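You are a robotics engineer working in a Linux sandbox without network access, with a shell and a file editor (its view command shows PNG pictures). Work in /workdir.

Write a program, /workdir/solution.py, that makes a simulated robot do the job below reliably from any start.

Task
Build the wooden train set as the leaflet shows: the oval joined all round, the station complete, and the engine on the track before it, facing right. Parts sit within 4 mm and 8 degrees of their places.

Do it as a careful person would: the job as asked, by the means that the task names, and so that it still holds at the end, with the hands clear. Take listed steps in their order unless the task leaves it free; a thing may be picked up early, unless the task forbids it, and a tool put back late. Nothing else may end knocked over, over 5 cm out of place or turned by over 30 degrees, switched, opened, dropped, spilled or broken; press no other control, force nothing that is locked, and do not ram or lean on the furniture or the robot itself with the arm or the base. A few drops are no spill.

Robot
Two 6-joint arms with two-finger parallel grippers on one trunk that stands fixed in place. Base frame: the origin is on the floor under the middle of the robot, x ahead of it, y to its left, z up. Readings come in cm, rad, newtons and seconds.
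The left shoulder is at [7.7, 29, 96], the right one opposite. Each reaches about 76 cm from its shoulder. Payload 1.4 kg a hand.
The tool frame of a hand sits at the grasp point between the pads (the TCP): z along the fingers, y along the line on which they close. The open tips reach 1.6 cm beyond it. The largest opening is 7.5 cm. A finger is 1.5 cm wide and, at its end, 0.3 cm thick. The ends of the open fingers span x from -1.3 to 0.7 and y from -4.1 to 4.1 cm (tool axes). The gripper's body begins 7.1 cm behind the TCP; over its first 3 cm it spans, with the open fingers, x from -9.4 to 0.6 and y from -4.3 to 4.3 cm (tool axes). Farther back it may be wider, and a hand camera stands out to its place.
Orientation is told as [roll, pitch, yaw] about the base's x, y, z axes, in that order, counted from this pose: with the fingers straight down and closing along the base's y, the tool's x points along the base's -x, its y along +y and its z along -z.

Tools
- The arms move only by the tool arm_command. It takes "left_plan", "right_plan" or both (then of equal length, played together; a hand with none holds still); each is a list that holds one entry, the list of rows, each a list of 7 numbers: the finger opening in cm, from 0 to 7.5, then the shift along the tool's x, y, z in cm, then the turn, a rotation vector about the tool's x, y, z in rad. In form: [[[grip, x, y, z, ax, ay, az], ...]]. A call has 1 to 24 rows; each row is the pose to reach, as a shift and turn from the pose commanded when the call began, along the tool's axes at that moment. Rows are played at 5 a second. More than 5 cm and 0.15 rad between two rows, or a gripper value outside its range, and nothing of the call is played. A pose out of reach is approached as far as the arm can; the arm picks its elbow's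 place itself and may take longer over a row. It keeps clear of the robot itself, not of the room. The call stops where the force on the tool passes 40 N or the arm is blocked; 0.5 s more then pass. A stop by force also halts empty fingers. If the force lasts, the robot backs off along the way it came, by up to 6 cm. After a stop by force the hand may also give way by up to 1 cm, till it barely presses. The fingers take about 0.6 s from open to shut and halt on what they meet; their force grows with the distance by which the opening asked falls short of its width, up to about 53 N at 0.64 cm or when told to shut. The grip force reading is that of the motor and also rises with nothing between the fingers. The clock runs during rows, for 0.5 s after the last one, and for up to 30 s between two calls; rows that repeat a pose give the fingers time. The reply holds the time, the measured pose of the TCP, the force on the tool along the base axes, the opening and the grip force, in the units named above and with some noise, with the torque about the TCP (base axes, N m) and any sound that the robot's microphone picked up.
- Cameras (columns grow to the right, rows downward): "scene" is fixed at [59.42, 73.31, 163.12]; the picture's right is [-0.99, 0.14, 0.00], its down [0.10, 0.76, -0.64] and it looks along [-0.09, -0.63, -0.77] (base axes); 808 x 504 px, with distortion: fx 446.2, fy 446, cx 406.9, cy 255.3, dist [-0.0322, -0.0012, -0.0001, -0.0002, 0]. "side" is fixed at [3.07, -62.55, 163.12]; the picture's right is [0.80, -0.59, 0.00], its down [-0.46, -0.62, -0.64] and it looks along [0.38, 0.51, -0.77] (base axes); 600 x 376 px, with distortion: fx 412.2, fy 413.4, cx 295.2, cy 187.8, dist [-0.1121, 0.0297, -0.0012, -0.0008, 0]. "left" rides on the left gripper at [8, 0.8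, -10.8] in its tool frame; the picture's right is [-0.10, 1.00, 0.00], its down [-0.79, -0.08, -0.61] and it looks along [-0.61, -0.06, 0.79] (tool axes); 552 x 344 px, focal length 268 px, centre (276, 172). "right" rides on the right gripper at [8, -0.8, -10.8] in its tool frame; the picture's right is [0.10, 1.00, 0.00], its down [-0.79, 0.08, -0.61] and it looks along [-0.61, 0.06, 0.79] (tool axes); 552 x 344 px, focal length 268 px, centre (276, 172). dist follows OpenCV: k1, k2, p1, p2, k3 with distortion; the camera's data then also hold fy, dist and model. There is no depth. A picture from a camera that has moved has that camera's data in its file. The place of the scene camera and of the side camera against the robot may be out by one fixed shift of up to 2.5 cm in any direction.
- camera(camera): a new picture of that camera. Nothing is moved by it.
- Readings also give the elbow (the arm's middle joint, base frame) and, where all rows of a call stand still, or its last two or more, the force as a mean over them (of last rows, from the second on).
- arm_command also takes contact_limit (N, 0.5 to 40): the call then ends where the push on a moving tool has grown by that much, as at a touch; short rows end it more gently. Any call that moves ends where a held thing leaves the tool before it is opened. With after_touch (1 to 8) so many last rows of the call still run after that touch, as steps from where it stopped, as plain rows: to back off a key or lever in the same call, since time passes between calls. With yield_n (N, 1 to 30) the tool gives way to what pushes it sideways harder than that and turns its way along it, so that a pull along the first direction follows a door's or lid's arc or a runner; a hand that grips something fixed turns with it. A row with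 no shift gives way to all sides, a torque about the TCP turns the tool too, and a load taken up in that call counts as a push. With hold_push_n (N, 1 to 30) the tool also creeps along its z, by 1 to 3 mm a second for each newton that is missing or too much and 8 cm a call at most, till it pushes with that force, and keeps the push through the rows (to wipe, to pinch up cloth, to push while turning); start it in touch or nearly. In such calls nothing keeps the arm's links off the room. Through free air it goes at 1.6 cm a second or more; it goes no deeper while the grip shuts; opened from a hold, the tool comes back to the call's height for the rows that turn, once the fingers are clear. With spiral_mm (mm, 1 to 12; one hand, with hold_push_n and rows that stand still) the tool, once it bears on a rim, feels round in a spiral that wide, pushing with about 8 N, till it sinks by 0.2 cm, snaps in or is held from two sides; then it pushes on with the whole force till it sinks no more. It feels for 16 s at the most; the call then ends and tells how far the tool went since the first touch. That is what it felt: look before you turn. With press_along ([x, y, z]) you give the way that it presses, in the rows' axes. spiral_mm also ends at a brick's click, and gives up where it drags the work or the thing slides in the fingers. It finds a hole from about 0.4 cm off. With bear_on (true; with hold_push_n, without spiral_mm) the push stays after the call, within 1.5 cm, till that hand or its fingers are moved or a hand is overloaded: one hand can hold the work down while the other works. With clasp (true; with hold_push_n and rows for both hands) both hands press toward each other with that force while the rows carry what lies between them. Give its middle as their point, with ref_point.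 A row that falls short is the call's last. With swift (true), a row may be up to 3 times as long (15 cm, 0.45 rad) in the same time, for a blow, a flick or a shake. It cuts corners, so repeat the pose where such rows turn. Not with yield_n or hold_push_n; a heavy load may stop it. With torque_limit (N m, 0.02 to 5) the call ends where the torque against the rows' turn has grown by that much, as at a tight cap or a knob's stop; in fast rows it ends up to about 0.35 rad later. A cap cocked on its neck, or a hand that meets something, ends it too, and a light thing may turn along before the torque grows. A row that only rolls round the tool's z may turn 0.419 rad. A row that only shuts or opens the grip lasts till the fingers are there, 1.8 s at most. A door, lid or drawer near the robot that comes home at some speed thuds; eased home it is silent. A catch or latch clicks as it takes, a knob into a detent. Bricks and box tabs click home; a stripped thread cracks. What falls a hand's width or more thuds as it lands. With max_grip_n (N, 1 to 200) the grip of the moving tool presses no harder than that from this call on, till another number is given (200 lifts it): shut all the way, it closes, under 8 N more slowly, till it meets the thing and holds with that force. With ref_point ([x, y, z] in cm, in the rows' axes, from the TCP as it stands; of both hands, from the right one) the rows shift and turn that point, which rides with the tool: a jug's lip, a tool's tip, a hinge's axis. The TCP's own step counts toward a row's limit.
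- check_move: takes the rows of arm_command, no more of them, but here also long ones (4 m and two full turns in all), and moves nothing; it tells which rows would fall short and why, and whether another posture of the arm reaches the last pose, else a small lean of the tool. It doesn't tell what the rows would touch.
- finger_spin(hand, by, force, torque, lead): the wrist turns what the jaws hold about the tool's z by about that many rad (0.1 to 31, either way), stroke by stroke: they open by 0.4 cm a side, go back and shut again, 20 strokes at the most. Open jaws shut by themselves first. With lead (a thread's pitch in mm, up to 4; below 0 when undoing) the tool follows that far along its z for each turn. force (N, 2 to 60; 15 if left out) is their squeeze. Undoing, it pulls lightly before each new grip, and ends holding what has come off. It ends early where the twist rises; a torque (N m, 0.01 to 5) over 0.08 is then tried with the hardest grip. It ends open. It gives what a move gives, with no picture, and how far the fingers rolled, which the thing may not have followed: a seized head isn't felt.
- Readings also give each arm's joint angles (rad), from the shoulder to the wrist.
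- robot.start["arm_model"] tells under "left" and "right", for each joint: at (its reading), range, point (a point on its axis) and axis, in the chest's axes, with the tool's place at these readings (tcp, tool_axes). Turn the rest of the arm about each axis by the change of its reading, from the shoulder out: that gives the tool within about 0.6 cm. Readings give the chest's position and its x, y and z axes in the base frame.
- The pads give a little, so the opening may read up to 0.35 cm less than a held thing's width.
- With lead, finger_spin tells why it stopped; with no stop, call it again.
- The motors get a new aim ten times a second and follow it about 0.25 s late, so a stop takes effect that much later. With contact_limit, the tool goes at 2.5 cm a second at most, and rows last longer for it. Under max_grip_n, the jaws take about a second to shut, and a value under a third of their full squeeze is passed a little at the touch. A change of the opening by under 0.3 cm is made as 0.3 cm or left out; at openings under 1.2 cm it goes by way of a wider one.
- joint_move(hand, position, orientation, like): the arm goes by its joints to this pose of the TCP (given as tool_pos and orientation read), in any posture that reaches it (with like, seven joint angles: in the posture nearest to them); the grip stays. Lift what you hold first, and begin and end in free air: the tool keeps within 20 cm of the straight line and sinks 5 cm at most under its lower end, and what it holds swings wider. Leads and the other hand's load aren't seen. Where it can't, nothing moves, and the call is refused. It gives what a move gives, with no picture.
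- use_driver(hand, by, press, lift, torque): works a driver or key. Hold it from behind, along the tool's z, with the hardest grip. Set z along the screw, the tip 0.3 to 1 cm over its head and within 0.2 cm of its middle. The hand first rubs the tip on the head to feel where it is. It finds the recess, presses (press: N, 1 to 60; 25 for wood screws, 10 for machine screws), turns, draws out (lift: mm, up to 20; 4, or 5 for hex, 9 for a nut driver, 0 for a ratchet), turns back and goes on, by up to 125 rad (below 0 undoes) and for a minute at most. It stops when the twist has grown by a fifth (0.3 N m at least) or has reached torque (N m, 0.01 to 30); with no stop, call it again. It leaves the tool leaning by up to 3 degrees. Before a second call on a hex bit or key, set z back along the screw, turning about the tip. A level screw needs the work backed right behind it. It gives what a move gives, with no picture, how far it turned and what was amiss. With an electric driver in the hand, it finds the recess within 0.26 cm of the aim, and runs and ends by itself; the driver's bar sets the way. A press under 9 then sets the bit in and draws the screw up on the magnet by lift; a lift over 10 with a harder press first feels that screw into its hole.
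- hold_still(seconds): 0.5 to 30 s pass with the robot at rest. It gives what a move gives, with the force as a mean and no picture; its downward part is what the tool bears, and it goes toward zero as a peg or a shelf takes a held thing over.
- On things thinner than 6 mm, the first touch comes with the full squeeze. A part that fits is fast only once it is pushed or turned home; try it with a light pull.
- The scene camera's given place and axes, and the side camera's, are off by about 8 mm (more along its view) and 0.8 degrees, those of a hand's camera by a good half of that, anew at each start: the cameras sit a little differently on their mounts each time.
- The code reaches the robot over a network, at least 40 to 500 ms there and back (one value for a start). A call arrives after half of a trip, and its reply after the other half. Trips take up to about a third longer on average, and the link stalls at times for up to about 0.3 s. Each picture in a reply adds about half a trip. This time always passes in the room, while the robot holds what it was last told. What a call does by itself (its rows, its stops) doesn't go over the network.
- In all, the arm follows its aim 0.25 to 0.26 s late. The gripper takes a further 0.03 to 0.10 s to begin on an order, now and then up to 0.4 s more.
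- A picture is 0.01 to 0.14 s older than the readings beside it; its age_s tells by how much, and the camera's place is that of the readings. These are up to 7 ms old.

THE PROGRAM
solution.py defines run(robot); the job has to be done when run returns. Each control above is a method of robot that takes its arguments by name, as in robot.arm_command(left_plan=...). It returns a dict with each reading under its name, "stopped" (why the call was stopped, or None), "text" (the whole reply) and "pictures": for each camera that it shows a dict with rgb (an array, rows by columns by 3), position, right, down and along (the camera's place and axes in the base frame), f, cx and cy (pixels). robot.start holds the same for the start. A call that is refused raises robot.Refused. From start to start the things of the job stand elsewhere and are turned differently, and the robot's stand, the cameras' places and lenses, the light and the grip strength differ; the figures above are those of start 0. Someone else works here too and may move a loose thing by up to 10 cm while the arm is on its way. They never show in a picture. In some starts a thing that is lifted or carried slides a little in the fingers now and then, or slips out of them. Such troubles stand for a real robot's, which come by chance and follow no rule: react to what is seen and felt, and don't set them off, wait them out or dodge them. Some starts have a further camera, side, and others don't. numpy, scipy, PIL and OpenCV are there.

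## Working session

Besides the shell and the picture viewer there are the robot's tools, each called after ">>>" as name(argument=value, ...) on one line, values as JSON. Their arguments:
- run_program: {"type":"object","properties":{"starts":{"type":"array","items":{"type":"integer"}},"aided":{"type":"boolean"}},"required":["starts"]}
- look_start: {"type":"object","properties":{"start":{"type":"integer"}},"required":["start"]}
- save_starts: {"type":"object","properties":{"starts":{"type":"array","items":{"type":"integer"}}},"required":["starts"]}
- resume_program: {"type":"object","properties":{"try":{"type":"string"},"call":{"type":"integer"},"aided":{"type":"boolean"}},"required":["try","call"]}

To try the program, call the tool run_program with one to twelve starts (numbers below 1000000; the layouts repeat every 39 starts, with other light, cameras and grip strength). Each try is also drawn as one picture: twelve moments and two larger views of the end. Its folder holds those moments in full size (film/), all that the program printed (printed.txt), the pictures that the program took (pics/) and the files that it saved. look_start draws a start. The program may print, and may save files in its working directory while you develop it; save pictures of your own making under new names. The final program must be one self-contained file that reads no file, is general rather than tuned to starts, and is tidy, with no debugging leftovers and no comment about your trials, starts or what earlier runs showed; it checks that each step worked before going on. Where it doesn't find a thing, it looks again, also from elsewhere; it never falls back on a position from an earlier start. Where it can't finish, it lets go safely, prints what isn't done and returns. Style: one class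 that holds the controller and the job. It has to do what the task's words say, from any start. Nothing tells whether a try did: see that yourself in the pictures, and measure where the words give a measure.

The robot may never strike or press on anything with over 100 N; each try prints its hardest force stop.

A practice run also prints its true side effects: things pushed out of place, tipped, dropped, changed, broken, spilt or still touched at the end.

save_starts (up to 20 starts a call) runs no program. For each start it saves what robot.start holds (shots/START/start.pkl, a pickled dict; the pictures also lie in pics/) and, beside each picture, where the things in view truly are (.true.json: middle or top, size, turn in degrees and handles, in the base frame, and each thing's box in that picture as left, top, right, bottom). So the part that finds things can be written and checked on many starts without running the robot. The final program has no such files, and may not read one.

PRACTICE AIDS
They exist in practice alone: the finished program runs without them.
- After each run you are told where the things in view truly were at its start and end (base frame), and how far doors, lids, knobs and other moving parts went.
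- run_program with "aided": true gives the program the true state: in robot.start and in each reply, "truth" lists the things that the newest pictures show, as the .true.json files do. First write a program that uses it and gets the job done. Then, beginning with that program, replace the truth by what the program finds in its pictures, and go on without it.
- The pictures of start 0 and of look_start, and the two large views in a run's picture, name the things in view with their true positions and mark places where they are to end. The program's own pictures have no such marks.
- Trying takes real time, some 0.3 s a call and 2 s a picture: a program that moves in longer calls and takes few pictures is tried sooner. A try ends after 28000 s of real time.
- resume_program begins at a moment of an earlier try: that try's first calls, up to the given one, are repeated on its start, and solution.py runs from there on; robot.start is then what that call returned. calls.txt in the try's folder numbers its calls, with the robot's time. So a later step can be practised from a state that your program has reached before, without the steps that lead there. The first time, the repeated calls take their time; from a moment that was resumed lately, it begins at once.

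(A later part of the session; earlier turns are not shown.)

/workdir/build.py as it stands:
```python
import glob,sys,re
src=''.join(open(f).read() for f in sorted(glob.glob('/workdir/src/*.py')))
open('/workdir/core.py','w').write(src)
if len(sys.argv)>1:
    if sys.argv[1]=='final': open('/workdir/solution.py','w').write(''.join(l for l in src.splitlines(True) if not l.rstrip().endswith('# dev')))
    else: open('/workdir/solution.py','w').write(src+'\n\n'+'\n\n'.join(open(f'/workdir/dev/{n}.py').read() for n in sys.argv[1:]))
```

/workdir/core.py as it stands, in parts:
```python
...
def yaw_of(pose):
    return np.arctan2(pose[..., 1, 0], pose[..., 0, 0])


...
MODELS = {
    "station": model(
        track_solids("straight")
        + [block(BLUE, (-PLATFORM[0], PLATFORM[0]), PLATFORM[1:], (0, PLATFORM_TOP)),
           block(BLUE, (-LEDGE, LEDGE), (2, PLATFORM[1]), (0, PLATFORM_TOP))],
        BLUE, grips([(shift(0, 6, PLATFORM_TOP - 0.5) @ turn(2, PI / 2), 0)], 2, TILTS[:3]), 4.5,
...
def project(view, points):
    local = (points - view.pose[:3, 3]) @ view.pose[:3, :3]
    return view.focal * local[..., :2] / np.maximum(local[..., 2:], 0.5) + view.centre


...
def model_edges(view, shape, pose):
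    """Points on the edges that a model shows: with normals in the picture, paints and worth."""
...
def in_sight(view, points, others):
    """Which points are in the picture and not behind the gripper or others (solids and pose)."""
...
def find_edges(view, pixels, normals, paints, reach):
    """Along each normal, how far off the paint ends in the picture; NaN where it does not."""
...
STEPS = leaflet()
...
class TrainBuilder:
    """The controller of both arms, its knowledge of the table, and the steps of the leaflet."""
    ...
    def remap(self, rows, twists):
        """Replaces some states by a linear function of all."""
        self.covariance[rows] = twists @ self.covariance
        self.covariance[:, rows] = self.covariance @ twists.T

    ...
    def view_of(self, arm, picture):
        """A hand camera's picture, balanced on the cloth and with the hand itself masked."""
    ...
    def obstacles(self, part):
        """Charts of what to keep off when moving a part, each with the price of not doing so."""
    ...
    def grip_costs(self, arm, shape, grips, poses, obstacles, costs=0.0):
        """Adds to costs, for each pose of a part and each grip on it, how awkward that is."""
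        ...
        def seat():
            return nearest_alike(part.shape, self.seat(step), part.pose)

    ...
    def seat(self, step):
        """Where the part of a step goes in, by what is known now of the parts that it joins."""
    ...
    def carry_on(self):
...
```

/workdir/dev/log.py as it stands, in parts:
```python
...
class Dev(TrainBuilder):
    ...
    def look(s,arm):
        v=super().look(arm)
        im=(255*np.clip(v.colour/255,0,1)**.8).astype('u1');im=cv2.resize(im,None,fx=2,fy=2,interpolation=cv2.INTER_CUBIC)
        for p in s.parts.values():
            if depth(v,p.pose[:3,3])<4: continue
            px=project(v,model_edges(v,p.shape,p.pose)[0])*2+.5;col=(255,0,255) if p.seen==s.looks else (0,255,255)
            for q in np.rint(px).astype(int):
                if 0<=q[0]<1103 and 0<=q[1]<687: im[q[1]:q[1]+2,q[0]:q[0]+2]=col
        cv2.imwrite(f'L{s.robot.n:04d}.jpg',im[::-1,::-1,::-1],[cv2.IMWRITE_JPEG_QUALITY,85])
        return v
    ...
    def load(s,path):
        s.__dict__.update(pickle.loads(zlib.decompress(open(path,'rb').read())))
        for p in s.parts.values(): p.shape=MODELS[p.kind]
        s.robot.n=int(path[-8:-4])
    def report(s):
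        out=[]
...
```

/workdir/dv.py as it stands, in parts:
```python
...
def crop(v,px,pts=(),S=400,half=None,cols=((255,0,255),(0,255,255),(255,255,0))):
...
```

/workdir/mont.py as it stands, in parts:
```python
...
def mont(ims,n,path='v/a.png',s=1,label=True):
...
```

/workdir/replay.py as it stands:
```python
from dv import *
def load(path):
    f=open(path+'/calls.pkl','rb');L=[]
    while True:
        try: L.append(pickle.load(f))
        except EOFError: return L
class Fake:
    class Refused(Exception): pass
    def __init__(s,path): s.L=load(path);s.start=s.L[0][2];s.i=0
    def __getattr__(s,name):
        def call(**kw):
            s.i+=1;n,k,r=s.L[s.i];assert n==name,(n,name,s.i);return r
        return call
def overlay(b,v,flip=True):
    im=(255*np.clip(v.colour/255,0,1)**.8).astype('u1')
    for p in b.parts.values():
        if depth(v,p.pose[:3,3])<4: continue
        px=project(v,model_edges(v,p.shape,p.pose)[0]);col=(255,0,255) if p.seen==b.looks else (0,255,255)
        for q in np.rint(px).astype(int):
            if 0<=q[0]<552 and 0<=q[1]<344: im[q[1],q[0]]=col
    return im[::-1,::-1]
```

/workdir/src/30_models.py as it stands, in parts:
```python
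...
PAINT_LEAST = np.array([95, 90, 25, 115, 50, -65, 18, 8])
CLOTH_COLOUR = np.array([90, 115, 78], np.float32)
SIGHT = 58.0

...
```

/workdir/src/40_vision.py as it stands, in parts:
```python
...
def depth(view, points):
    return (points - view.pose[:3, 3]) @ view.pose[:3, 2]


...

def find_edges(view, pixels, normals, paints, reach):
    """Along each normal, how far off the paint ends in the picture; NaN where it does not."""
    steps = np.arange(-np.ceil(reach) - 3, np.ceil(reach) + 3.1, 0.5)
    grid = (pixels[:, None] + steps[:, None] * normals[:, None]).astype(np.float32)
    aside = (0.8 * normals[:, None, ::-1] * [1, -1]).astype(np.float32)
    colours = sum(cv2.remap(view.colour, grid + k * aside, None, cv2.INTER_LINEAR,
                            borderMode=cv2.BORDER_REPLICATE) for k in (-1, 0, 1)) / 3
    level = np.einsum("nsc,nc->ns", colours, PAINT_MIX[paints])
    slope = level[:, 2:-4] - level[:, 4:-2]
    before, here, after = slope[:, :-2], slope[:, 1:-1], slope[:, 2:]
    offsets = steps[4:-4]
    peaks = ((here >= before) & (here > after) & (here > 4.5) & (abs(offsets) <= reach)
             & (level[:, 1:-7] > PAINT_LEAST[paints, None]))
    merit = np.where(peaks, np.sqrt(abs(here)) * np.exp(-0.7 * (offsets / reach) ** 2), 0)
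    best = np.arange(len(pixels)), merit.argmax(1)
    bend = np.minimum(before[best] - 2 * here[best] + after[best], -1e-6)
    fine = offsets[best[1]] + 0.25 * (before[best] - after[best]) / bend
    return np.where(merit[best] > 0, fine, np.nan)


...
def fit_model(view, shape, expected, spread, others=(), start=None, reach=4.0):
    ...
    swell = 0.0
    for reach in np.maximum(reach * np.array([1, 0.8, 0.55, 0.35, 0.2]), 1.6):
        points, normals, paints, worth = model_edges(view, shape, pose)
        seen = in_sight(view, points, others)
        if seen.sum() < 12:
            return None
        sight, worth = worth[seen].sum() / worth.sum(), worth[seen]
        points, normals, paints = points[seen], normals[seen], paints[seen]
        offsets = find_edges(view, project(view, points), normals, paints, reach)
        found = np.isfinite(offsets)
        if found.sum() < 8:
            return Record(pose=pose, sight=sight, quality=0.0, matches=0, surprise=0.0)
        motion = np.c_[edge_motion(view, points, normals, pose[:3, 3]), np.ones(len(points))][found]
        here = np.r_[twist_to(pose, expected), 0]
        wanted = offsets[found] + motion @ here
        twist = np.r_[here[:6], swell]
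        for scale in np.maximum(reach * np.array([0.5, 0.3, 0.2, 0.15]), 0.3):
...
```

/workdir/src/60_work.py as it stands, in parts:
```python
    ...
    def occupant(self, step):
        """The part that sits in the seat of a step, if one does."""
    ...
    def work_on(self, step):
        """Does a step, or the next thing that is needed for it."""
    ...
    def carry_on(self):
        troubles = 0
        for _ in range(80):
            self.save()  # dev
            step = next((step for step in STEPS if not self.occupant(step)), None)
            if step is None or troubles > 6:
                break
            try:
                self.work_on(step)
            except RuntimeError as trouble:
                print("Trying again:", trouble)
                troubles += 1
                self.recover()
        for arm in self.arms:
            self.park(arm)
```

View /workdir/v/a.png

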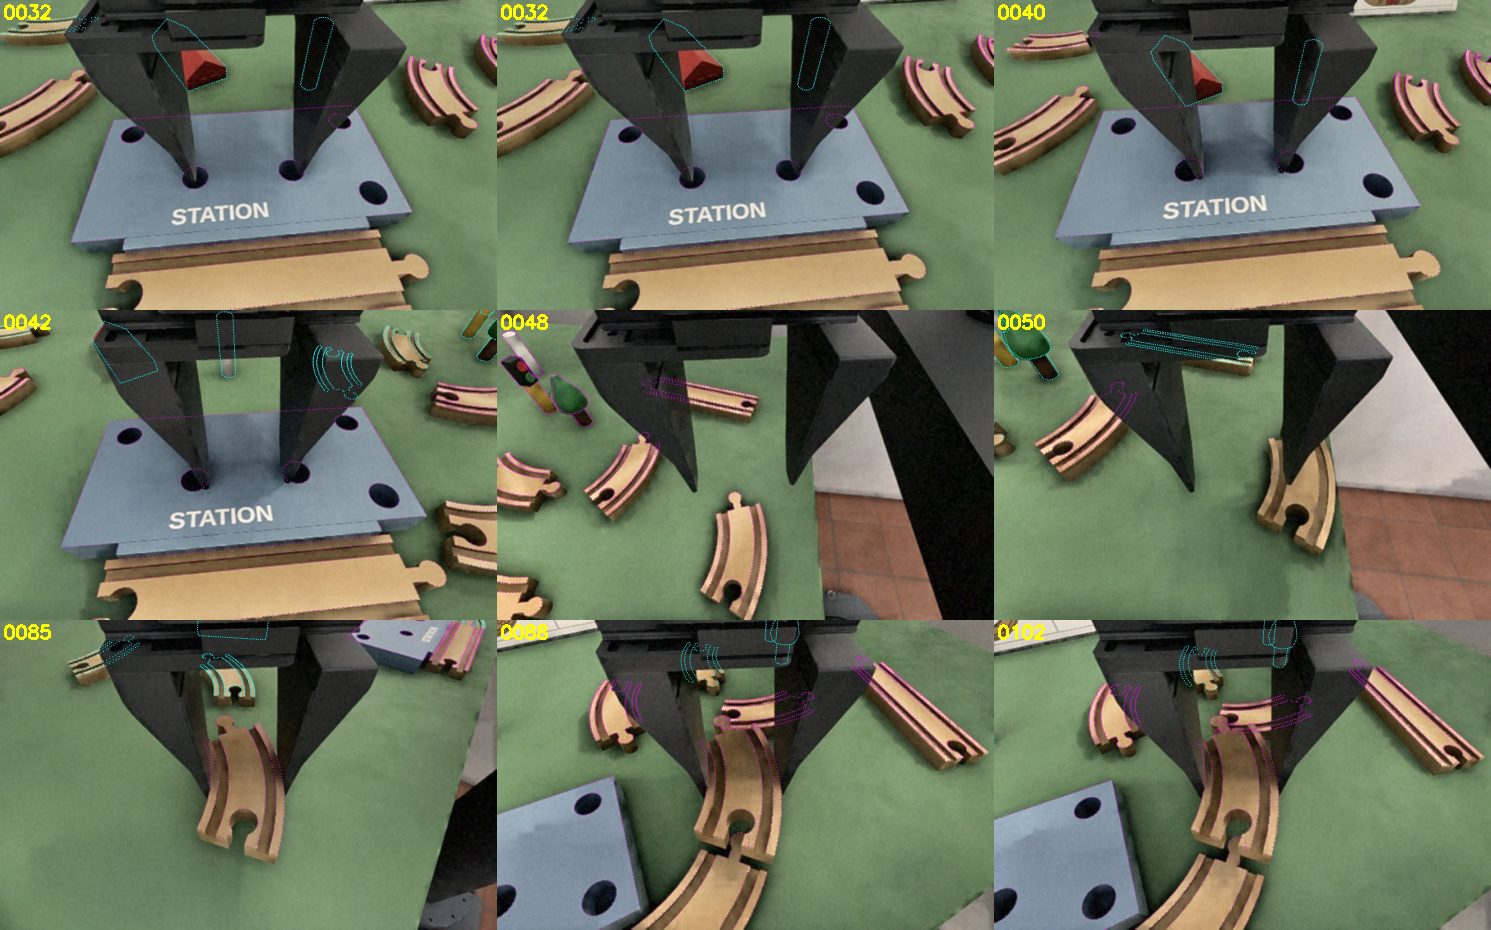

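```bash
cd /workdir && df -h . | tail -1 && du -sh runs && ls -la runs/016_start9/S00* | head -3 && cat >> replay.py <<'EOF'
import zlib,glob,os
def state(path):
    b=TrainBuilder(None);b.__dict__.update(pickle.loads(zlib.decompress(open(path,'rb').read())))
    for p in b.parts.values(): p.shape=MODELS[p.kind]
    return b
class Stop(Exception): pass
def upto(run,n):
    """builder replayed to just before call n (needs unchanged decisions)"""
    r=glob.glob('/workdir/runs/'+run+'*')[0];S=[f for f in sorted(glob.glob(r+'/S*.pkl')) if int(f[-8:-4])<n][-1]
    b=state(S);L=load(r);n0=int(S[-8:-4]);off=int(open(r+'/off').read()) if os.path.exists(r+'/off') else 0
    class F:
        Refused=Stop;i=n0
        def __getattr__(s,name):
            def call(**kw):
                s.i+=1
                if s.i==n: raise Stop
                k,_,rep=L[s.i-off];assert k==name,(k,name,s.i);return rep
            return call
    b.robot=F();b.note=b.say=b.save=lambda *a:None
    try: b.carry_on()
    except Stop: pass
    return b,L[n-off][2]
EOF
cat > an9.py <<'EOF'
from replay import *
b,r=upto('016',88);arm=b.arms[0];v=b.view_of(arm,r['pictures']['left']);p=arm.held
pts,nm,pa,w=model_edges(v,p.shape,p.pose);seen=in_sight(v,pts,[]);px=project(v,pts)
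off=find_edges(v,px,nm,pa,3)
ins=cv2.remap(v.colour,(px-2*nm)[None].astype('f4'),None,1)[0];out=cv2.remap(v.colour,(px+2*nm)[None].astype('f4'),None,1)[0]
for i in range(0,len(px),7): print(i,seen[i],off[i].round(2),ins[i].round(),out[i].round())
v.rgb=r['pictures']['left']['rgb']
mont([crop(v,px,[px[seen&(abs(off)<.7)],px[seen&~(abs(off)<.7)]],S=800)],1)
EOF
python3 an9.py
```

```text
/dev/vda        252G  2.4G   79G   3% /
731M	runs
-rw-r--r-- 1 agent agent 4361398 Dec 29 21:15 runs/016_start9/S0028.pkl
-rw-r--r-- 1 agent agent 4381915 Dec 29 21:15 runs/016_start9/S0046.pkl
-rw-r--r-- 1 agent agent 4410622 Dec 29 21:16 runs/016_start9/S0053.pkl
0 True 0.15 [223. 181. 127.] [71. 85. 53.]
7 True 0.09 [205. 167. 113.] [72. 89. 56.]
14 False 0.19 [181. 140.  97.] [70. 81. 52.]
21 False nan [44. 33. 20.] [17. 13.  6.]
28 False nan [39. 29. 14.] [17. 15.  6.]
35 True 0.33 [115.  85.  53.] [18. 15.  5.]
42 True -0.7 [121.  94.  62.] [139. 106.  73.]
49 True 0.27 [116.  86.  53.] [19.  8.  3.]
56 True nan [42. 30. 12.] [31. 19.  5.]
63 False nan [62. 47. 27.] [61. 45. 27.]
70 True 0.55 [180. 139.  94.] [67. 48. 24.]
77 True 0.05 [220. 178. 125.] [68. 46. 24.]
84 True 0.16 [182. 142.  95.] [108.  80.  47.]
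91 True 0.07 [185. 147. 100.] [87. 62. 36.]
98 True 0.13 [130. 101.  66.] [51. 38. 18.]
105 True nan [78. 59. 35.] [45. 33. 17.]
112 True nan [64. 45. 28.] [28. 15.  7.]
119 True nan [78. 55. 30.] [121.  90.  53.]
126 True nan [81. 58. 35.] [25. 13.  5.]
133 True nan [81. 58. 33.] [31. 19.  6.]
140 True 0.36 [136. 104.  64.] [39. 24.  6.]
147 True -0.13 [173. 132.  87.] [65. 44. 22.]
154 True 0.47 [171. 130.  84.] [58. 39. 14.]
161 True 0.43 [117.  92.  57.] [52. 34. 14.]
168 True nan [31. 22.  5.] [42. 30. 12.]
175 True nan [58. 44. 24.] [31. 23.  7.]
182 False nan [61. 50. 39.] [55. 48. 36.]
189 False nan [35. 26. 13.] [68. 57. 46.]
196 False nan [89. 69. 45.] [20. 14. 11.]
203 True 0.35 [177. 139.  93.] [38. 50. 26.]
210 True nan [90. 64. 37.] [142. 105.  65.]
217 True 0.0 [105.  79.  46.] [51. 37. 19.]
224 True 0.03 [125.  94.  59.] [41. 56. 31.]
231 True 0.04 [201. 159. 110.] [138. 106.  66.]
238 True 0.25 [175. 135.  89.] [84. 66. 36.]
245 True 0.28 [156. 119.  75.] [64. 45. 21.]
252 True -0.28 [183. 148. 101.] [38. 37. 17.]
```

View /workdir/v/a.png

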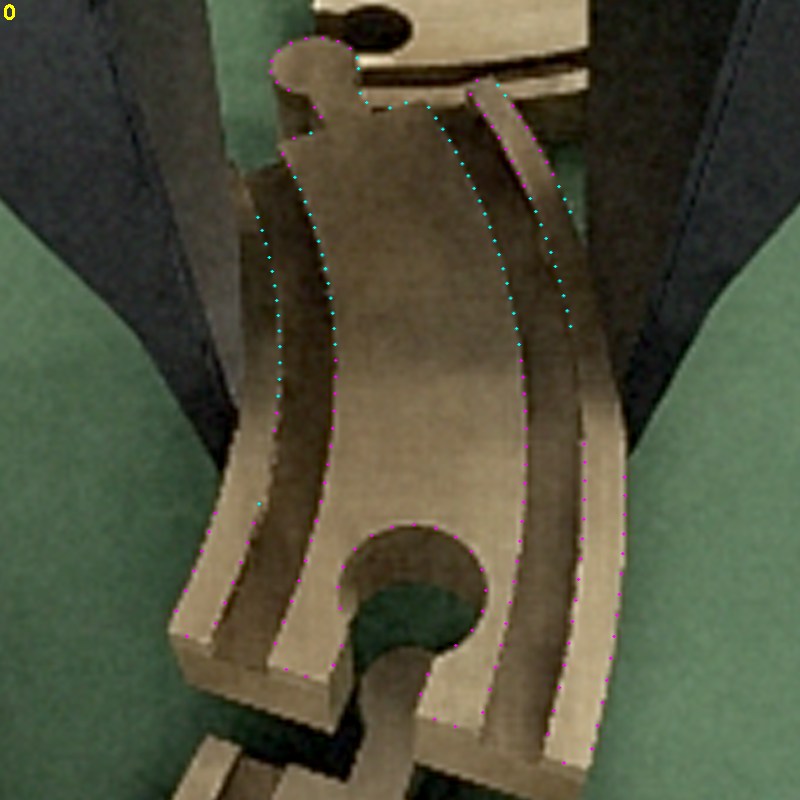

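```bash
cd /workdir && python3 - <<'EOF'
p='src/40_vision.py';s=open(p).read()
s=s.replace('''def find_edges(view, pixels, normals, paints, reach):
    """Along each normal, how far off the paint ends in the picture; NaN where it does not."""
''','''def find_edges(view, points, normals, paints, reach):
    """Along each normal, how far off the paint ends in the picture; NaN where it does not."""
    pixels, least = project(view, points), PAINT_LEAST[paints]
    least = np.where(depth(view, points) < HAND_SHADOW, np.minimum(least, 0.45 * least), least)
''')
s=s.replace("(level[:, 1:-7] > PAINT_LEAST[paints, None]))","(level[:, 1:-7] > least[:, None]))")
s=s.replace("find_edges(view, project(view, points), normals, paints, reach)","find_edges(view, points, normals, paints, reach)")
open(p,'w').write(s)
p='src/30_models.py';s=open(p).read()
s=s.replace("SIGHT = 58.0","SIGHT, HAND_SHADOW = 58.0, 21.0")
open(p,'w').write(s)
p='dev/log.py';s=open(p).read()
s=s.replace('''        v=super().look(arm)
''','''        d=dict(arms=[Record(**{**a.__dict__,'view':None,'held':a.held and a.held.slot}) for a in s.arms],parts={k:Record(**{**p.__dict__,'shape':None}) for k,p in s.parts.items()},covariance=s.covariance,looks=s.looks,site=s.site,walls=None)
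        open(f'K{s.robot.n+1:04d}.pkl','wb').write(pickle.dumps(d))
        v=super().look(arm)
''')
s=s.replace("        s.robot.n=int(path[-8:-4])\n","        s.robot.n=int(path[-8:-4]);open('off','w').write(str(s.robot.n))\n")
open(p,'w').write(s)
p='src/60_work.py';s=open(p).read()
s=s.replace('''                self.work_on(step)
''','''                self.work_on(step)
                troubles *= not self.occupant(step)
''')
open(p,'w').write(s)
EOF
cat >> replay.py <<'EOF'
_L={}
def snap(run,n):
    """builder just before look n, ready for b.look(arm)"""
    r=glob.glob('/workdir/runs/'+run+'*')[0]
    if r not in _L: _L.clear();_L[r]=load(r)
    off=int(open(r+'/off').read()) if os.path.exists(r+'/off') else 0
    _,kw,rep=_L[r][n-off];b=TrainBuilder(Record(camera=lambda **k:rep));b.__dict__.update(pickle.load(open(r+'/K%04d.pkl'%n,'rb')))
    for p in b.parts.values(): p.shape=MODELS[p.kind]
    for a in b.arms: a.held=b.parts.get(a.held)
    b.note=b.say=lambda *a:None
    return b,b.arms[kw['camera']=='right'],rep['pictures'][kw['camera']]
EOF
python3 build.py rec log main
```

```text
(no output)
```

>>> run_program(starts=[9])

```text
start 9: the program ran to its end; ended at 1791 s after 1464 calls; force stops 0; side effects: none; picture: runs/017_start9/film.png
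truly, at the start (base frame, cm): toy station middle [35.5, 13.5, 74.9], turned -86.0 degrees; curved track middle [50.5, -13.8, 74.6], turned 163.0 degrees; curved track middle [46.0, -4.0, 74.6], turned 169.0 degrees; curved track middle [40.0, -16.3, 74.6], turned -101.0 degrees; curved track middle [27.9, -9.8, 74.6], turned -90.0 degrees; straight track middle [36.0, -29.2, 74.6], turned -12.0 degrees; curved track middle [39.6, 58.3, 74.6], turned 6.0 degrees; curved track middle [58.1, 35.9, 74.6], turned -82.0 degrees; curved track middle [44.2, 30.5, 74.6], turned -32.0 degrees; curved track middle [33.0, 41.8, 74.6], turned -47.0 degrees; toy engine middle [26.3, 56.5, 76.6], turned 76.0 degrees; roof post middle [47.9, 7.2, 77.0], turned 112.0 degrees; roof post middle [61.4, -32.7, 77.0], turned -171.0 degrees; toy signal middle [54.5, -25.1, 77.5], turned -95.0 degrees; toy tree middle [52.0, 59.6, 77.3], turned -42.0 degrees; toy tree middle [48.7, -23.2, 77.3], turned -131.0 degrees
truly, at the end (base frame, cm): toy station middle [30.3, 6.5, 74.9], turned -89.0 degrees; curved track middle [50.5, -13.8, 74.6], turned 163.0 degrees; curved track middle [40.0, -9.4, 74.6], turned 24.0 degrees; curved track middle [44.9, -3.8, 74.6], turned 68.0 degrees; curved track middle [26.9, -4.9, 74.6], turned -67.0 degrees; straight track middle [37.4, -30.9, 74.6], turned -66.0 degrees; curved track middle [39.6, 58.3, 74.6], turned 6.0 degrees; curved track middle [58.1, 35.9, 74.6], turned -82.0 degrees; curved track middle [44.2, 30.5, 74.6], turned -32.0 degrees; curved track middle [32.5, -9.9, 74.6], turned -21.0 degrees; toy engine middle [26.3, 56.5, 76.6], turned 76.0 degrees; roof post middle [47.9, 7.2, 77.0], turned 112.0 degrees; roof post middle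 [61.4, -32.7, 77.0], turned -171.0 degrees; toy signal middle [54.5, -25.1, 77.5], turned -95.0 degrees; toy tree middle [52.0, 59.6, 77.3], turned -42.0 degrees; toy tree middle [48.7, -23.2, 77.3], turned -131.0 degrees
-31.9 ] 2.5542328469611975 False
  [1401] grip straight d=[0.4 1.  0.7]mm rot=[-0.1 -0.4  0.1] q=1.00 lead=[ 7. -5.  4. -5.  2.  6.]
  [1403] held straight d=[-0.2  1.1  0.1]mm rot=[-0.2 -0.4  0.2] q=0.94 lead=[ 7. -3.  4. -5.  4.  6.]
  [1405] lifted straight d=[-0.2  1.1  0.1]mm rot=[-0.2 -0.5  0.2] q=0.95 lead=[  3. -11.   2.  -2.   0.   4.]
  [1407] over straight d=[ 0.8 -1.6 19.3]mm rot=[ 0.1  0.1 -0.3] q=0.95 lead=[ 4.  1. 11. -4.  0.  1.]
  [1408] down straight d=[ 0.7  0.5 -0.6]mm rot=[0.1 0.2 0. ] q=0.95 lead=[ 2.  2. 11. -9.  2.  0.]
[1411 t=1725] step 5 straight [ 33.99 -32.  ] 2.520856125826851 False
  [1417] grip straight d=[-0.3  0.8  0.4]mm rot=[0. 0. 0.] q=1.00 lead=[ 5.  5.  5. -1.  1.  4.]
  [1419] held straight d=[0.1 0.1 0.7]mm rot=[-0.2 -0.3  0.2] q=0.98 lead=[ 7.  3.  5. -1.  3.  6.]
  [1421] lifted straight d=[0.1 0.1 0.7]mm rot=[-0.2 -0.3  0.2] q=0.97 lead=[ -2. -10.  -3.   8.   0.  -2.]
  [1423] over straight d=[-0.9 -1.9 20. ]mm rot=[0.1 0.1 0.3] q=0.94 lead=[ 7.  6.  4. -6.  0. 13.]
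  [1424] down straight d=[-0.4 -1.7 -0. ]mm rot=[-0.1  0.1  0.1] q=0.94 lead=[ 8.  8.  5. -6. -1. 10.]
[1427 t=1745] step 5 straight [ 34.06 -32.02] 2.5472592892706403 False
  [1433] grip straight d=[ 0.1  0.2 -0. ]mm rot=[-0.2 -0.3  0.1] q=1.00 lead=[ 6.  3.  9. -9.  5.  4.]
  [1435] held straight d=[ 0.   0.4 -0.2]mm rot=[-0.1 -0.1  0.2] q=0.96 lead=[ 1.  5.  8. -7.  1.  1.]
  [1437] lifted straight d=[-0.   0.3 -0.3]mm rot=[-0.1  0.   0.2] q=0.98 lead=[ 5.  0. -4. -5. -2.  3.]
  [1439] over straight d=[-1.4 -3.2 18.8]mm rot=[-0.1  0.1 -0.4] q=0.98 lead=[ 9.  7. -2.  4. -1.  4.]
  [1440] down straight d=[ 0.   0.6 -0.1]mm rot=[-0.   0.1 -0.1] q=0.98 lead=[ 2.  7.  6. -8. -2.  0.]
[1443 t=1764] step 5 straight [ 35.14 -30.43] 2.502277451638507 False
  [1453] grip straight d=[ 1.   0.8 -2.1]mm rot=[-0.2 -0.2  0.2] q=1.00 lead=[  7.  13.   1. -13.   4.   5.]
  [1455] held straight d=[-0.  0. -2.]mm rot=[-0.4  0.2  0.2] q=0.96 lead=[  3.  13.   3. -13.   3.   5.]
  [1457] lifted straight d=[-0.   0.1 -1.9]mm rot=[-0.4  0.3  0.2] q=0.98 lead=[ -0.  -4.  15. -24.   0.  -1.]
  [1459] over straight d=[-0.7 -0.4 20.2]mm rot=[-0.2 -0.  -0. ] q=0.98 lead=[ 1. 12.  0.  1. -2.  0.]
  [1460] down straight d=[ 0.5 -2.1  0.3]mm rot=[-0.2  0.3 -0.1] q=0.98 lead=[  4.   4.  13. -14.  -5.   3.]
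[1464 t=1791] END sta 0.0/0.0/0, cur 1.0/0.1/1, cur 0.8/0.0/1, cur 1.0/0.0/0, cur 1.7/0.2/0, STRAIGHT, CURVE, CURVE, CURVE, CURVE, ENGINE, SIGNAL, TREE, TREE, POST, POST, ROOF
```

```bash
cd /workdir; grep -v "grip\|held\|lifted" runs/017_start9/printed.txt | cut -c1-110 | head -70; cat > an10.py <<'EOF'
from replay import *
b=state(sorted(glob.glob('runs/017_start9/S*.pkl'))[10]);p=next(p for p in b.parts.values() if p.kind=='straight')
ob=b.obstacles(p);g=b.seat(STEPS[5])[None];print(g[0,:2,3],p.pose[:2,3],np.degrees(yaw_of(p.pose)))
for arm in b.arms:
    for poses in (p.pose[None],g):
        print(arm.name);print(b.grip_costs(arm,p.shape,p.shape.grips,poses,ob,p.shape.grip_costs).reshape(5,14).round(1))
EOF
python3 an10.py
```

```text
[28 t=52] step 0 station [30.03 12.73] 0.3120603290851934 True
  [41] over station d=[-3.3  1.3 17. ]mm rot=[ 0.4  0.2 -0.5] q=0.97 lead=[-3.  3. -7.  6. -2.  2.]
  [42] down station d=[-1.7  2.2  0.1]mm rot=[ 0.2  0.3 -0.1] q=0.97 lead=[-2. 10. -1. -7. -1.  6.]
[45 t=74] step 1 curve [26.36 -9.65] 1.25985451533756 True
  [61] hover curve d=[-0.6  0.8 15. ]mm rot=[-0.1 -0.  -0. ] q=0.92 lead=[-1. 12. -9.  8.  1.  2.]
  [64] home curve d=[-0.3  0.9 -0.3]mm rot=[ 0.2  0.1 -0.1] q=0.91 lead=[-0.  9. -4. -5.  4.  2.]
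  [64] settle curve d=[-0.3  0.9 -0.3]mm rot=[ 0.2  0.1 -0.1] q=0.91 lead=[-0.  9. -4. -5.  4.  2.]
  [66] settle curve d=[ 0.5 -0.1 -0.1]mm rot=[ 0.  -0.1 -0.1] q=0.93 lead=[-1. -5. -2.  1. -3.  3.]
  [69] after curve d=[ 0.3 -0.2  0. ]mm rot=[ 0.   0.  -0.1] q=0.98 lead=[  0. -16.   2.   3.   1.  -1.]
[69 t=106] step 2 curve [32.62 41.53] 0.5336439579348199 True
  [88] hover curve d=[-0.7  1.1 15.5]mm rot=[0.  0.1 0. ] q=0.91 lead=[ -2.  13. -12.   6.   1.  -1.]
  [91] home curve d=[-0.1  0.6 -0.3]mm rot=[ 0.1  0.1 -0.1] q=0.91 lead=[  3.  11. -12.  -4.   1.   4.]
  [91] settle curve d=[-0.5  1.2 -0.3]mm rot=[ 0.2  0.1 -0.2] q=0.91 lead=[  3.  11. -12.  -4.   1.   4.]
  [93] settle curve d=[-0.1  0.1  0.6]mm rot=[ 0. -0. -0.] q=0.93 lead=[ 0. -1.  2. -4.  0.  3.]
  [96] after curve d=[-0.2  0.2  0. ]mm rot=[ 0.   0.  -0.1] q=0.99 lead=[  2. -14.   1.   2.   1.   1.]
[96 t=142] step 3 curve [ 38.4  -16.48] 1.1899024109357466 False
  [112] over curve d=[-1.5  0.7 17.9]mm rot=[ 0.1  0.2 -0. ] q=0.92 lead=[ 1.  3. -2.  3. -0. -2.]
  [113] down curve d=[-1.1 -0.5 -0.5]mm rot=[ 0.1  0.1 -0.2] q=0.92 lead=[ 1.  9.  0. -4.  3. -1.]
[116 t=175] step 3 curve [45.51 -4.57] 2.0138047828943098 True
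  [135] hover curve d=[-0.7  2.4 12.1]mm rot=[0.3 0.2 0.1] q=0.89 lead=[  6.  12. -26.  15.   0.   1.]
  [137] hover curve d=[-0.4  1.9 11.8]mm rot=[ 0.3  0.2 -0. ] q=0.89 lead=[  1.  12.   6. -18.  -0.   1.]
  [139] hover curve d=[-0.3  1.5 11.7]mm rot=[-0.1  0.1  0. ] q=0.91 lead=[  3.  23. -21.   1.   2.   2.]
  [141] hover curve d=[-0.   1.2 11.6]mm rot=[-0.1  0.1  0.1] q=0.91 lead=[ 1. 18. -6. -4.  0.  2.]
  [143] hover curve d=[ 0.1  1.1 11.7]mm rot=[-0.2  0.2  0.1] q=0.91 lead=[ 4. 19. -9. -5.  3.  2.]
  [146] home curve d=[-0.1  1.2 -0.1]mm rot=[ 0.2  0.1 -0.2] q=0.87 lead=[  3.  18. -16.   3.   3.   3.]
  [146] settle curve d=[-0.8  2.2 -0.1]mm rot=[0.2 0.  0.1] q=0.87 lead=[  3.  18. -16.   3.   3.   3.]
  [148] settle curve d=[-0.7  2.2  0.1]mm rot=[ 0.2 -0.   0.1] q=0.87 lead=[  2.  20. -29.  10.  -2.  -1.]
  [150] settle curve d=[-0.7  2.1  0. ]mm rot=[ 0.2 -0.1  0.1] q=0.87 lead=[  1.  21. -34.  18.  -4.  -2.]
  [152] settle curve d=[-0.7  2.1  0. ]mm rot=[ 0.2 -0.1  0.1] q=0.88 lead=[  2.  22. -36.  18.  -5.  -1.]
  [157] after curve d=[-0.2  1.6  0. ]mm rot=[ 0.  -0.   0.1] q=0.98 lead=[ -0.   7. -30.  19.   0.  -0.]
[157 t=230] step 4 curve [ 46.89 -36.4 ] 0.4906038335663475 True
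  [176] hover curve d=[-0.5  0.6 14.3]mm rot=[-0.2  0.  -0. ] q=0.90 lead=[-3.  2.  5. -2. -1. -4.]
  [179] home curve d=[-1.   0.4 -0.2]mm rot=[-0.2  0.   0. ] q=0.86 lead=[-1.  9. -6. -4. -5. -6.]
  [179] settle curve d=[-1.3  1.8 -0.1]mm rot=[-0.2 -0.  -0. ] q=0.86 lead=[-1.  9. -6. -4. -5. -6.]
  [181] settle curve d=[-1.4  0.8  0.1]mm rot=[ 0.  -0.   0.2] q=0.92 lead=[-5.  0. -5.  5.  1. -4.]
  [183] settle curve d=[-1.5  0.5  0. ]mm rot=[-0.  -0.   0.1] q=0.92 lead=[ -5.   9. -16.   8.  -2.  -0.]
  [185] settle curve d=[-1.5  0.5  0.1]mm rot=[-0.  -0.   0.1] q=0.92 lead=[ -5.  10. -14.   9.  -1.  -1.]
  [190] after curve d=[-1.4  0.2  0. ]mm rot=[-0.   0.   0.1] q=0.98 lead=[  1. -12.  11.  -8.   0.  -0.]
[190 t=277] step 5 straight [ 33.39 -29.53] 2.5444589373408752 False
  [205] over straight d=[-0.3  1.6 19.2]mm rot=[0.  0.1 0.5] q=0.95 lead=[-3.  3.  4. -1. -1.  4.]
  [206] down straight d=[ 0.9  1.4 -0.7]mm rot=[-0.1  0.1  0.2] q=0.95 lead=[-10.   3.   9.  -6.  -1.   0.]
[209 t=303] step 5 straight [ 33.86 -28.87] 2.536347541436802 False
  [222] over straight d=[ 0.5 -1.2 20.7]mm rot=[-0.1  0.2  0.3] q=0.97 lead=[  2.   4.  10. -10.  -2.   8.]
  [223] down straight d=[-0.7 -0.  -0.8]mm rot=[-0.1  0.2  0.4] q=0.97 lead=[-0.  5.  5. -5. -4.  9.]
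[226 t=322] step 5 straight [ 33.84 -28.89] 2.5429740245057597 False
  [239] over straight d=[-1.7 -0.4 16.7]mm rot=[-0.2  0.3 -0.1] q=0.97 lead=[-1. -0. -2.  7. -4. -3.]
  [240] down straight d=[-0.9 -0.1 -0.9]mm rot=[-0.1  0.3 -0.1] q=0.97 lead=[-1.  5.  4. -5. -4. -5.]
[243 t=342] step 5 straight [ 33.71 -28.94] 2.5503269239514545 False
  [257] over straight d=[-2.6 -0.9 18. ]mm rot=[-0.   0.1  0. ] q=0.98 lead=[ 3.  7. -8.  8.  0.  4.]
  [258] down straight d=[-0.7  0.4 -0.7]mm rot=[-0.1 -0.  -0. ] q=0.98 lead=[-2.  9. -1. -0. -3.  1.]
[261 t=363] step 5 straight [ 33.61 -28.95] 2.5676346982512963 False
  [273] over straight d=[-1.1 -0.7 19. ]mm rot=[-0.1  0.2 -0.3] q=0.98 lead=[ 2.  5.  2. -3. -2. -3.]
  [274] down straight d=[-0.4  0.5 -0.2]mm rot=[ 0.   0.  -0.1] q=0.98 lead=[ 0.  9.  1. -3. -1. -6.]
[277 t=382] step 5 straight [ 36.84 -28.41] 2.4642512348168992 False
  [290] over straight d=[-1.8 -0.7 18.5]mm rot=[-0.1  0.2  0. ] q=0.97 lead=[-0.  6. -2.  1. -2.  3.]
  [291] down straight d=[-1.  -0.1 -0.7]mm rot=[-0.1  0.2  0.1] q=0.97 lead=[ 1.  6.  3. -6. -3.  3.]
[294 t=402] step 5 straight [ 36.76 -28.48] 2.468483777503659 False
  [309] over straight d=[-0.8 -0.1 20. ]mm rot=[-0.1  0.2 -0.4] q=0.98 lead=[ 0.  8.  0. -5. -2. -7.]
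  [310] down straight d=[-0.9  0.2 -0.8]mm rot=[-0.1  0.4  0.1] q=0.98 lead=[ -2.   4.   8. -10.  -3.  -4.]
[313 t=424] step 5 straight [ 36.61 -28.51] 2.4638058747348004 False
  [325] over straight d=[-0.3  1.6 21.4]mm rot=[-0.1  0.3  0.1] q=0.98 lead=[ -9.   8.   9. -14.  -2.  -4.]
  [326] down straight d=[-0.5  1.7 -0.2]mm rot=[-0.1  0.4  0.1] q=0.98 lead=[ -7.   5.   9. -12.  -4.  -8.]
[329 t=443] step 5 straight [ 36.6  -28.32] 2.4649404446056398 False
  [341] over straight d=[-2.6 -0.9 18.5]mm rot=[-0.   0.  -0.2] q=0.97 lead=[  1.  11. -10.   8.  -0.   0.]
  [342] down straight d=[-1.9  0.3 -0.4]mm rot=[-0.1  0.  -0.2] q=0.97 lead=[ 2. 12. -7.  1. -2. -4.]
[345 t=463] step 5 straight [ 36.34 -28.34] 2.4729980976997537 False
  [358] over straight d=[-0.5 -0.3 20.6]mm rot=[-0.1  0.1 -0.3] q=0.98 lead=[-3. 11.  1. -4. -1. -3.]
  [359] down straight d=[-1.8  0.9 -0.4]mm rot=[-0.1  0.2 -0. ] q=0.98 lead=[-1.  9. -1. -5. -3. -7.]
[362 t=483] step 5 straight [ 36.1  -28.35] 2.4837070660200884 False
  [375] over straight d=[-1.8  0.6 18. ]mm rot=[-0.1  0.3  0.3] q=0.98 lead=[-0.  3.  0.  1. -1.  3.]
[44.723  6.022] [ 33.609 -28.947] -69.78622170188171
left
[[inf inf inf 2.3 2.7 inf inf inf inf inf inf inf inf inf]
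 [inf inf inf inf 2.4 inf inf inf inf inf inf inf inf inf]
 [inf inf inf inf 2.2 inf inf inf inf inf inf inf inf inf]
 [inf inf inf inf 3.  inf inf inf inf inf inf inf inf inf]
 [inf inf inf inf inf inf inf inf inf inf inf inf inf inf]]
left
[[ inf  inf  inf  inf  inf  inf  inf  0.9  1.2  2.  11.5 12.1  inf  inf]
 [ inf  inf  inf  inf  inf  inf 12.   1.  10.3 10.7 11.2 11.8  inf  inf]
 [ inf  inf  inf  inf  inf  inf 11.1  9.6 10.  10.4 10.9 11.5  inf 11.1]
 [11.3  inf  inf  inf  inf  inf 11.1  9.9 10.3 10.7 11.2 11.8  inf 10.9]
 [ 1.6  inf  inf  inf  inf  inf  2.2 10.2 10.6 11.   2.6  2.7  inf 11. ]]
right
[[0.8 1.2 1.7 2.3 3.  inf 1.4 0.9 1.6 2.8 inf inf inf 1.5]
 [0.5 0.9 1.4 1.9 2.6 inf 1.1 0.7 1.5 inf inf inf inf 1.2]
 [0.2 0.6 1.1 1.6 2.2 inf 0.8 0.6 2.  inf inf inf inf 1. ]
 [0.5 0.9 1.4 1.9 2.4 inf 1.1 1.3 inf inf inf inf inf 1.4]
 [0.7 1.2 1.7 2.2 2.7 inf 1.4 2.9 inf inf inf inf inf 1.8]]
right
[[ inf 10.7  2.   2.1  2.7  inf  inf  inf  inf  inf  inf  inf  inf  inf]
 [ inf 10.5 10.8 11.2  2.8  inf  inf  inf  inf  inf  inf  inf  inf  inf]
 [ inf  inf 10.5 10.9 11.5  inf  inf  inf  inf  inf  inf  inf  inf  inf]
 [ inf  inf 10.9 11.3 11.8  inf  inf  inf  inf  inf  inf  inf  inf  inf]
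 [ inf  inf 11.7 11.6 12.1  inf  inf  inf  inf  inf  inf  inf  inf  inf]]
```

```bash
cd /workdir && wc -l src/* dev/* && cat build.py
```

```text
   89 src/10_head.py
   88 src/20_arm.py
  216 src/30_models.py
  306 src/40_vision.py
   65 src/45_leaflet.py
  399 src/50_class.py
  459 src/60_work.py
   16 dev/e1.py
   17 dev/e2.py
   34 dev/log.py
    7 dev/main.py
   13 dev/rec.py
    4 dev/survey.py
 1713 total
import glob,sys,re
src=''.join(open(f).read() for f in sorted(glob.glob('/workdir/src/*.py')))
open('/workdir/core.py','w').write(src)
if len(sys.argv)>1:
    if sys.argv[1]=='final': open('/workdir/solution.py','w').write(''.join(l for l in src.splitlines(True) if not l.rstrip().endswith('# dev')))
    else: open('/workdir/solution.py','w').write(src+'\n\n'+'\n\n'.join(open(f'/workdir/dev/{n}.py').read() for n in sys.argv[1:]))
```

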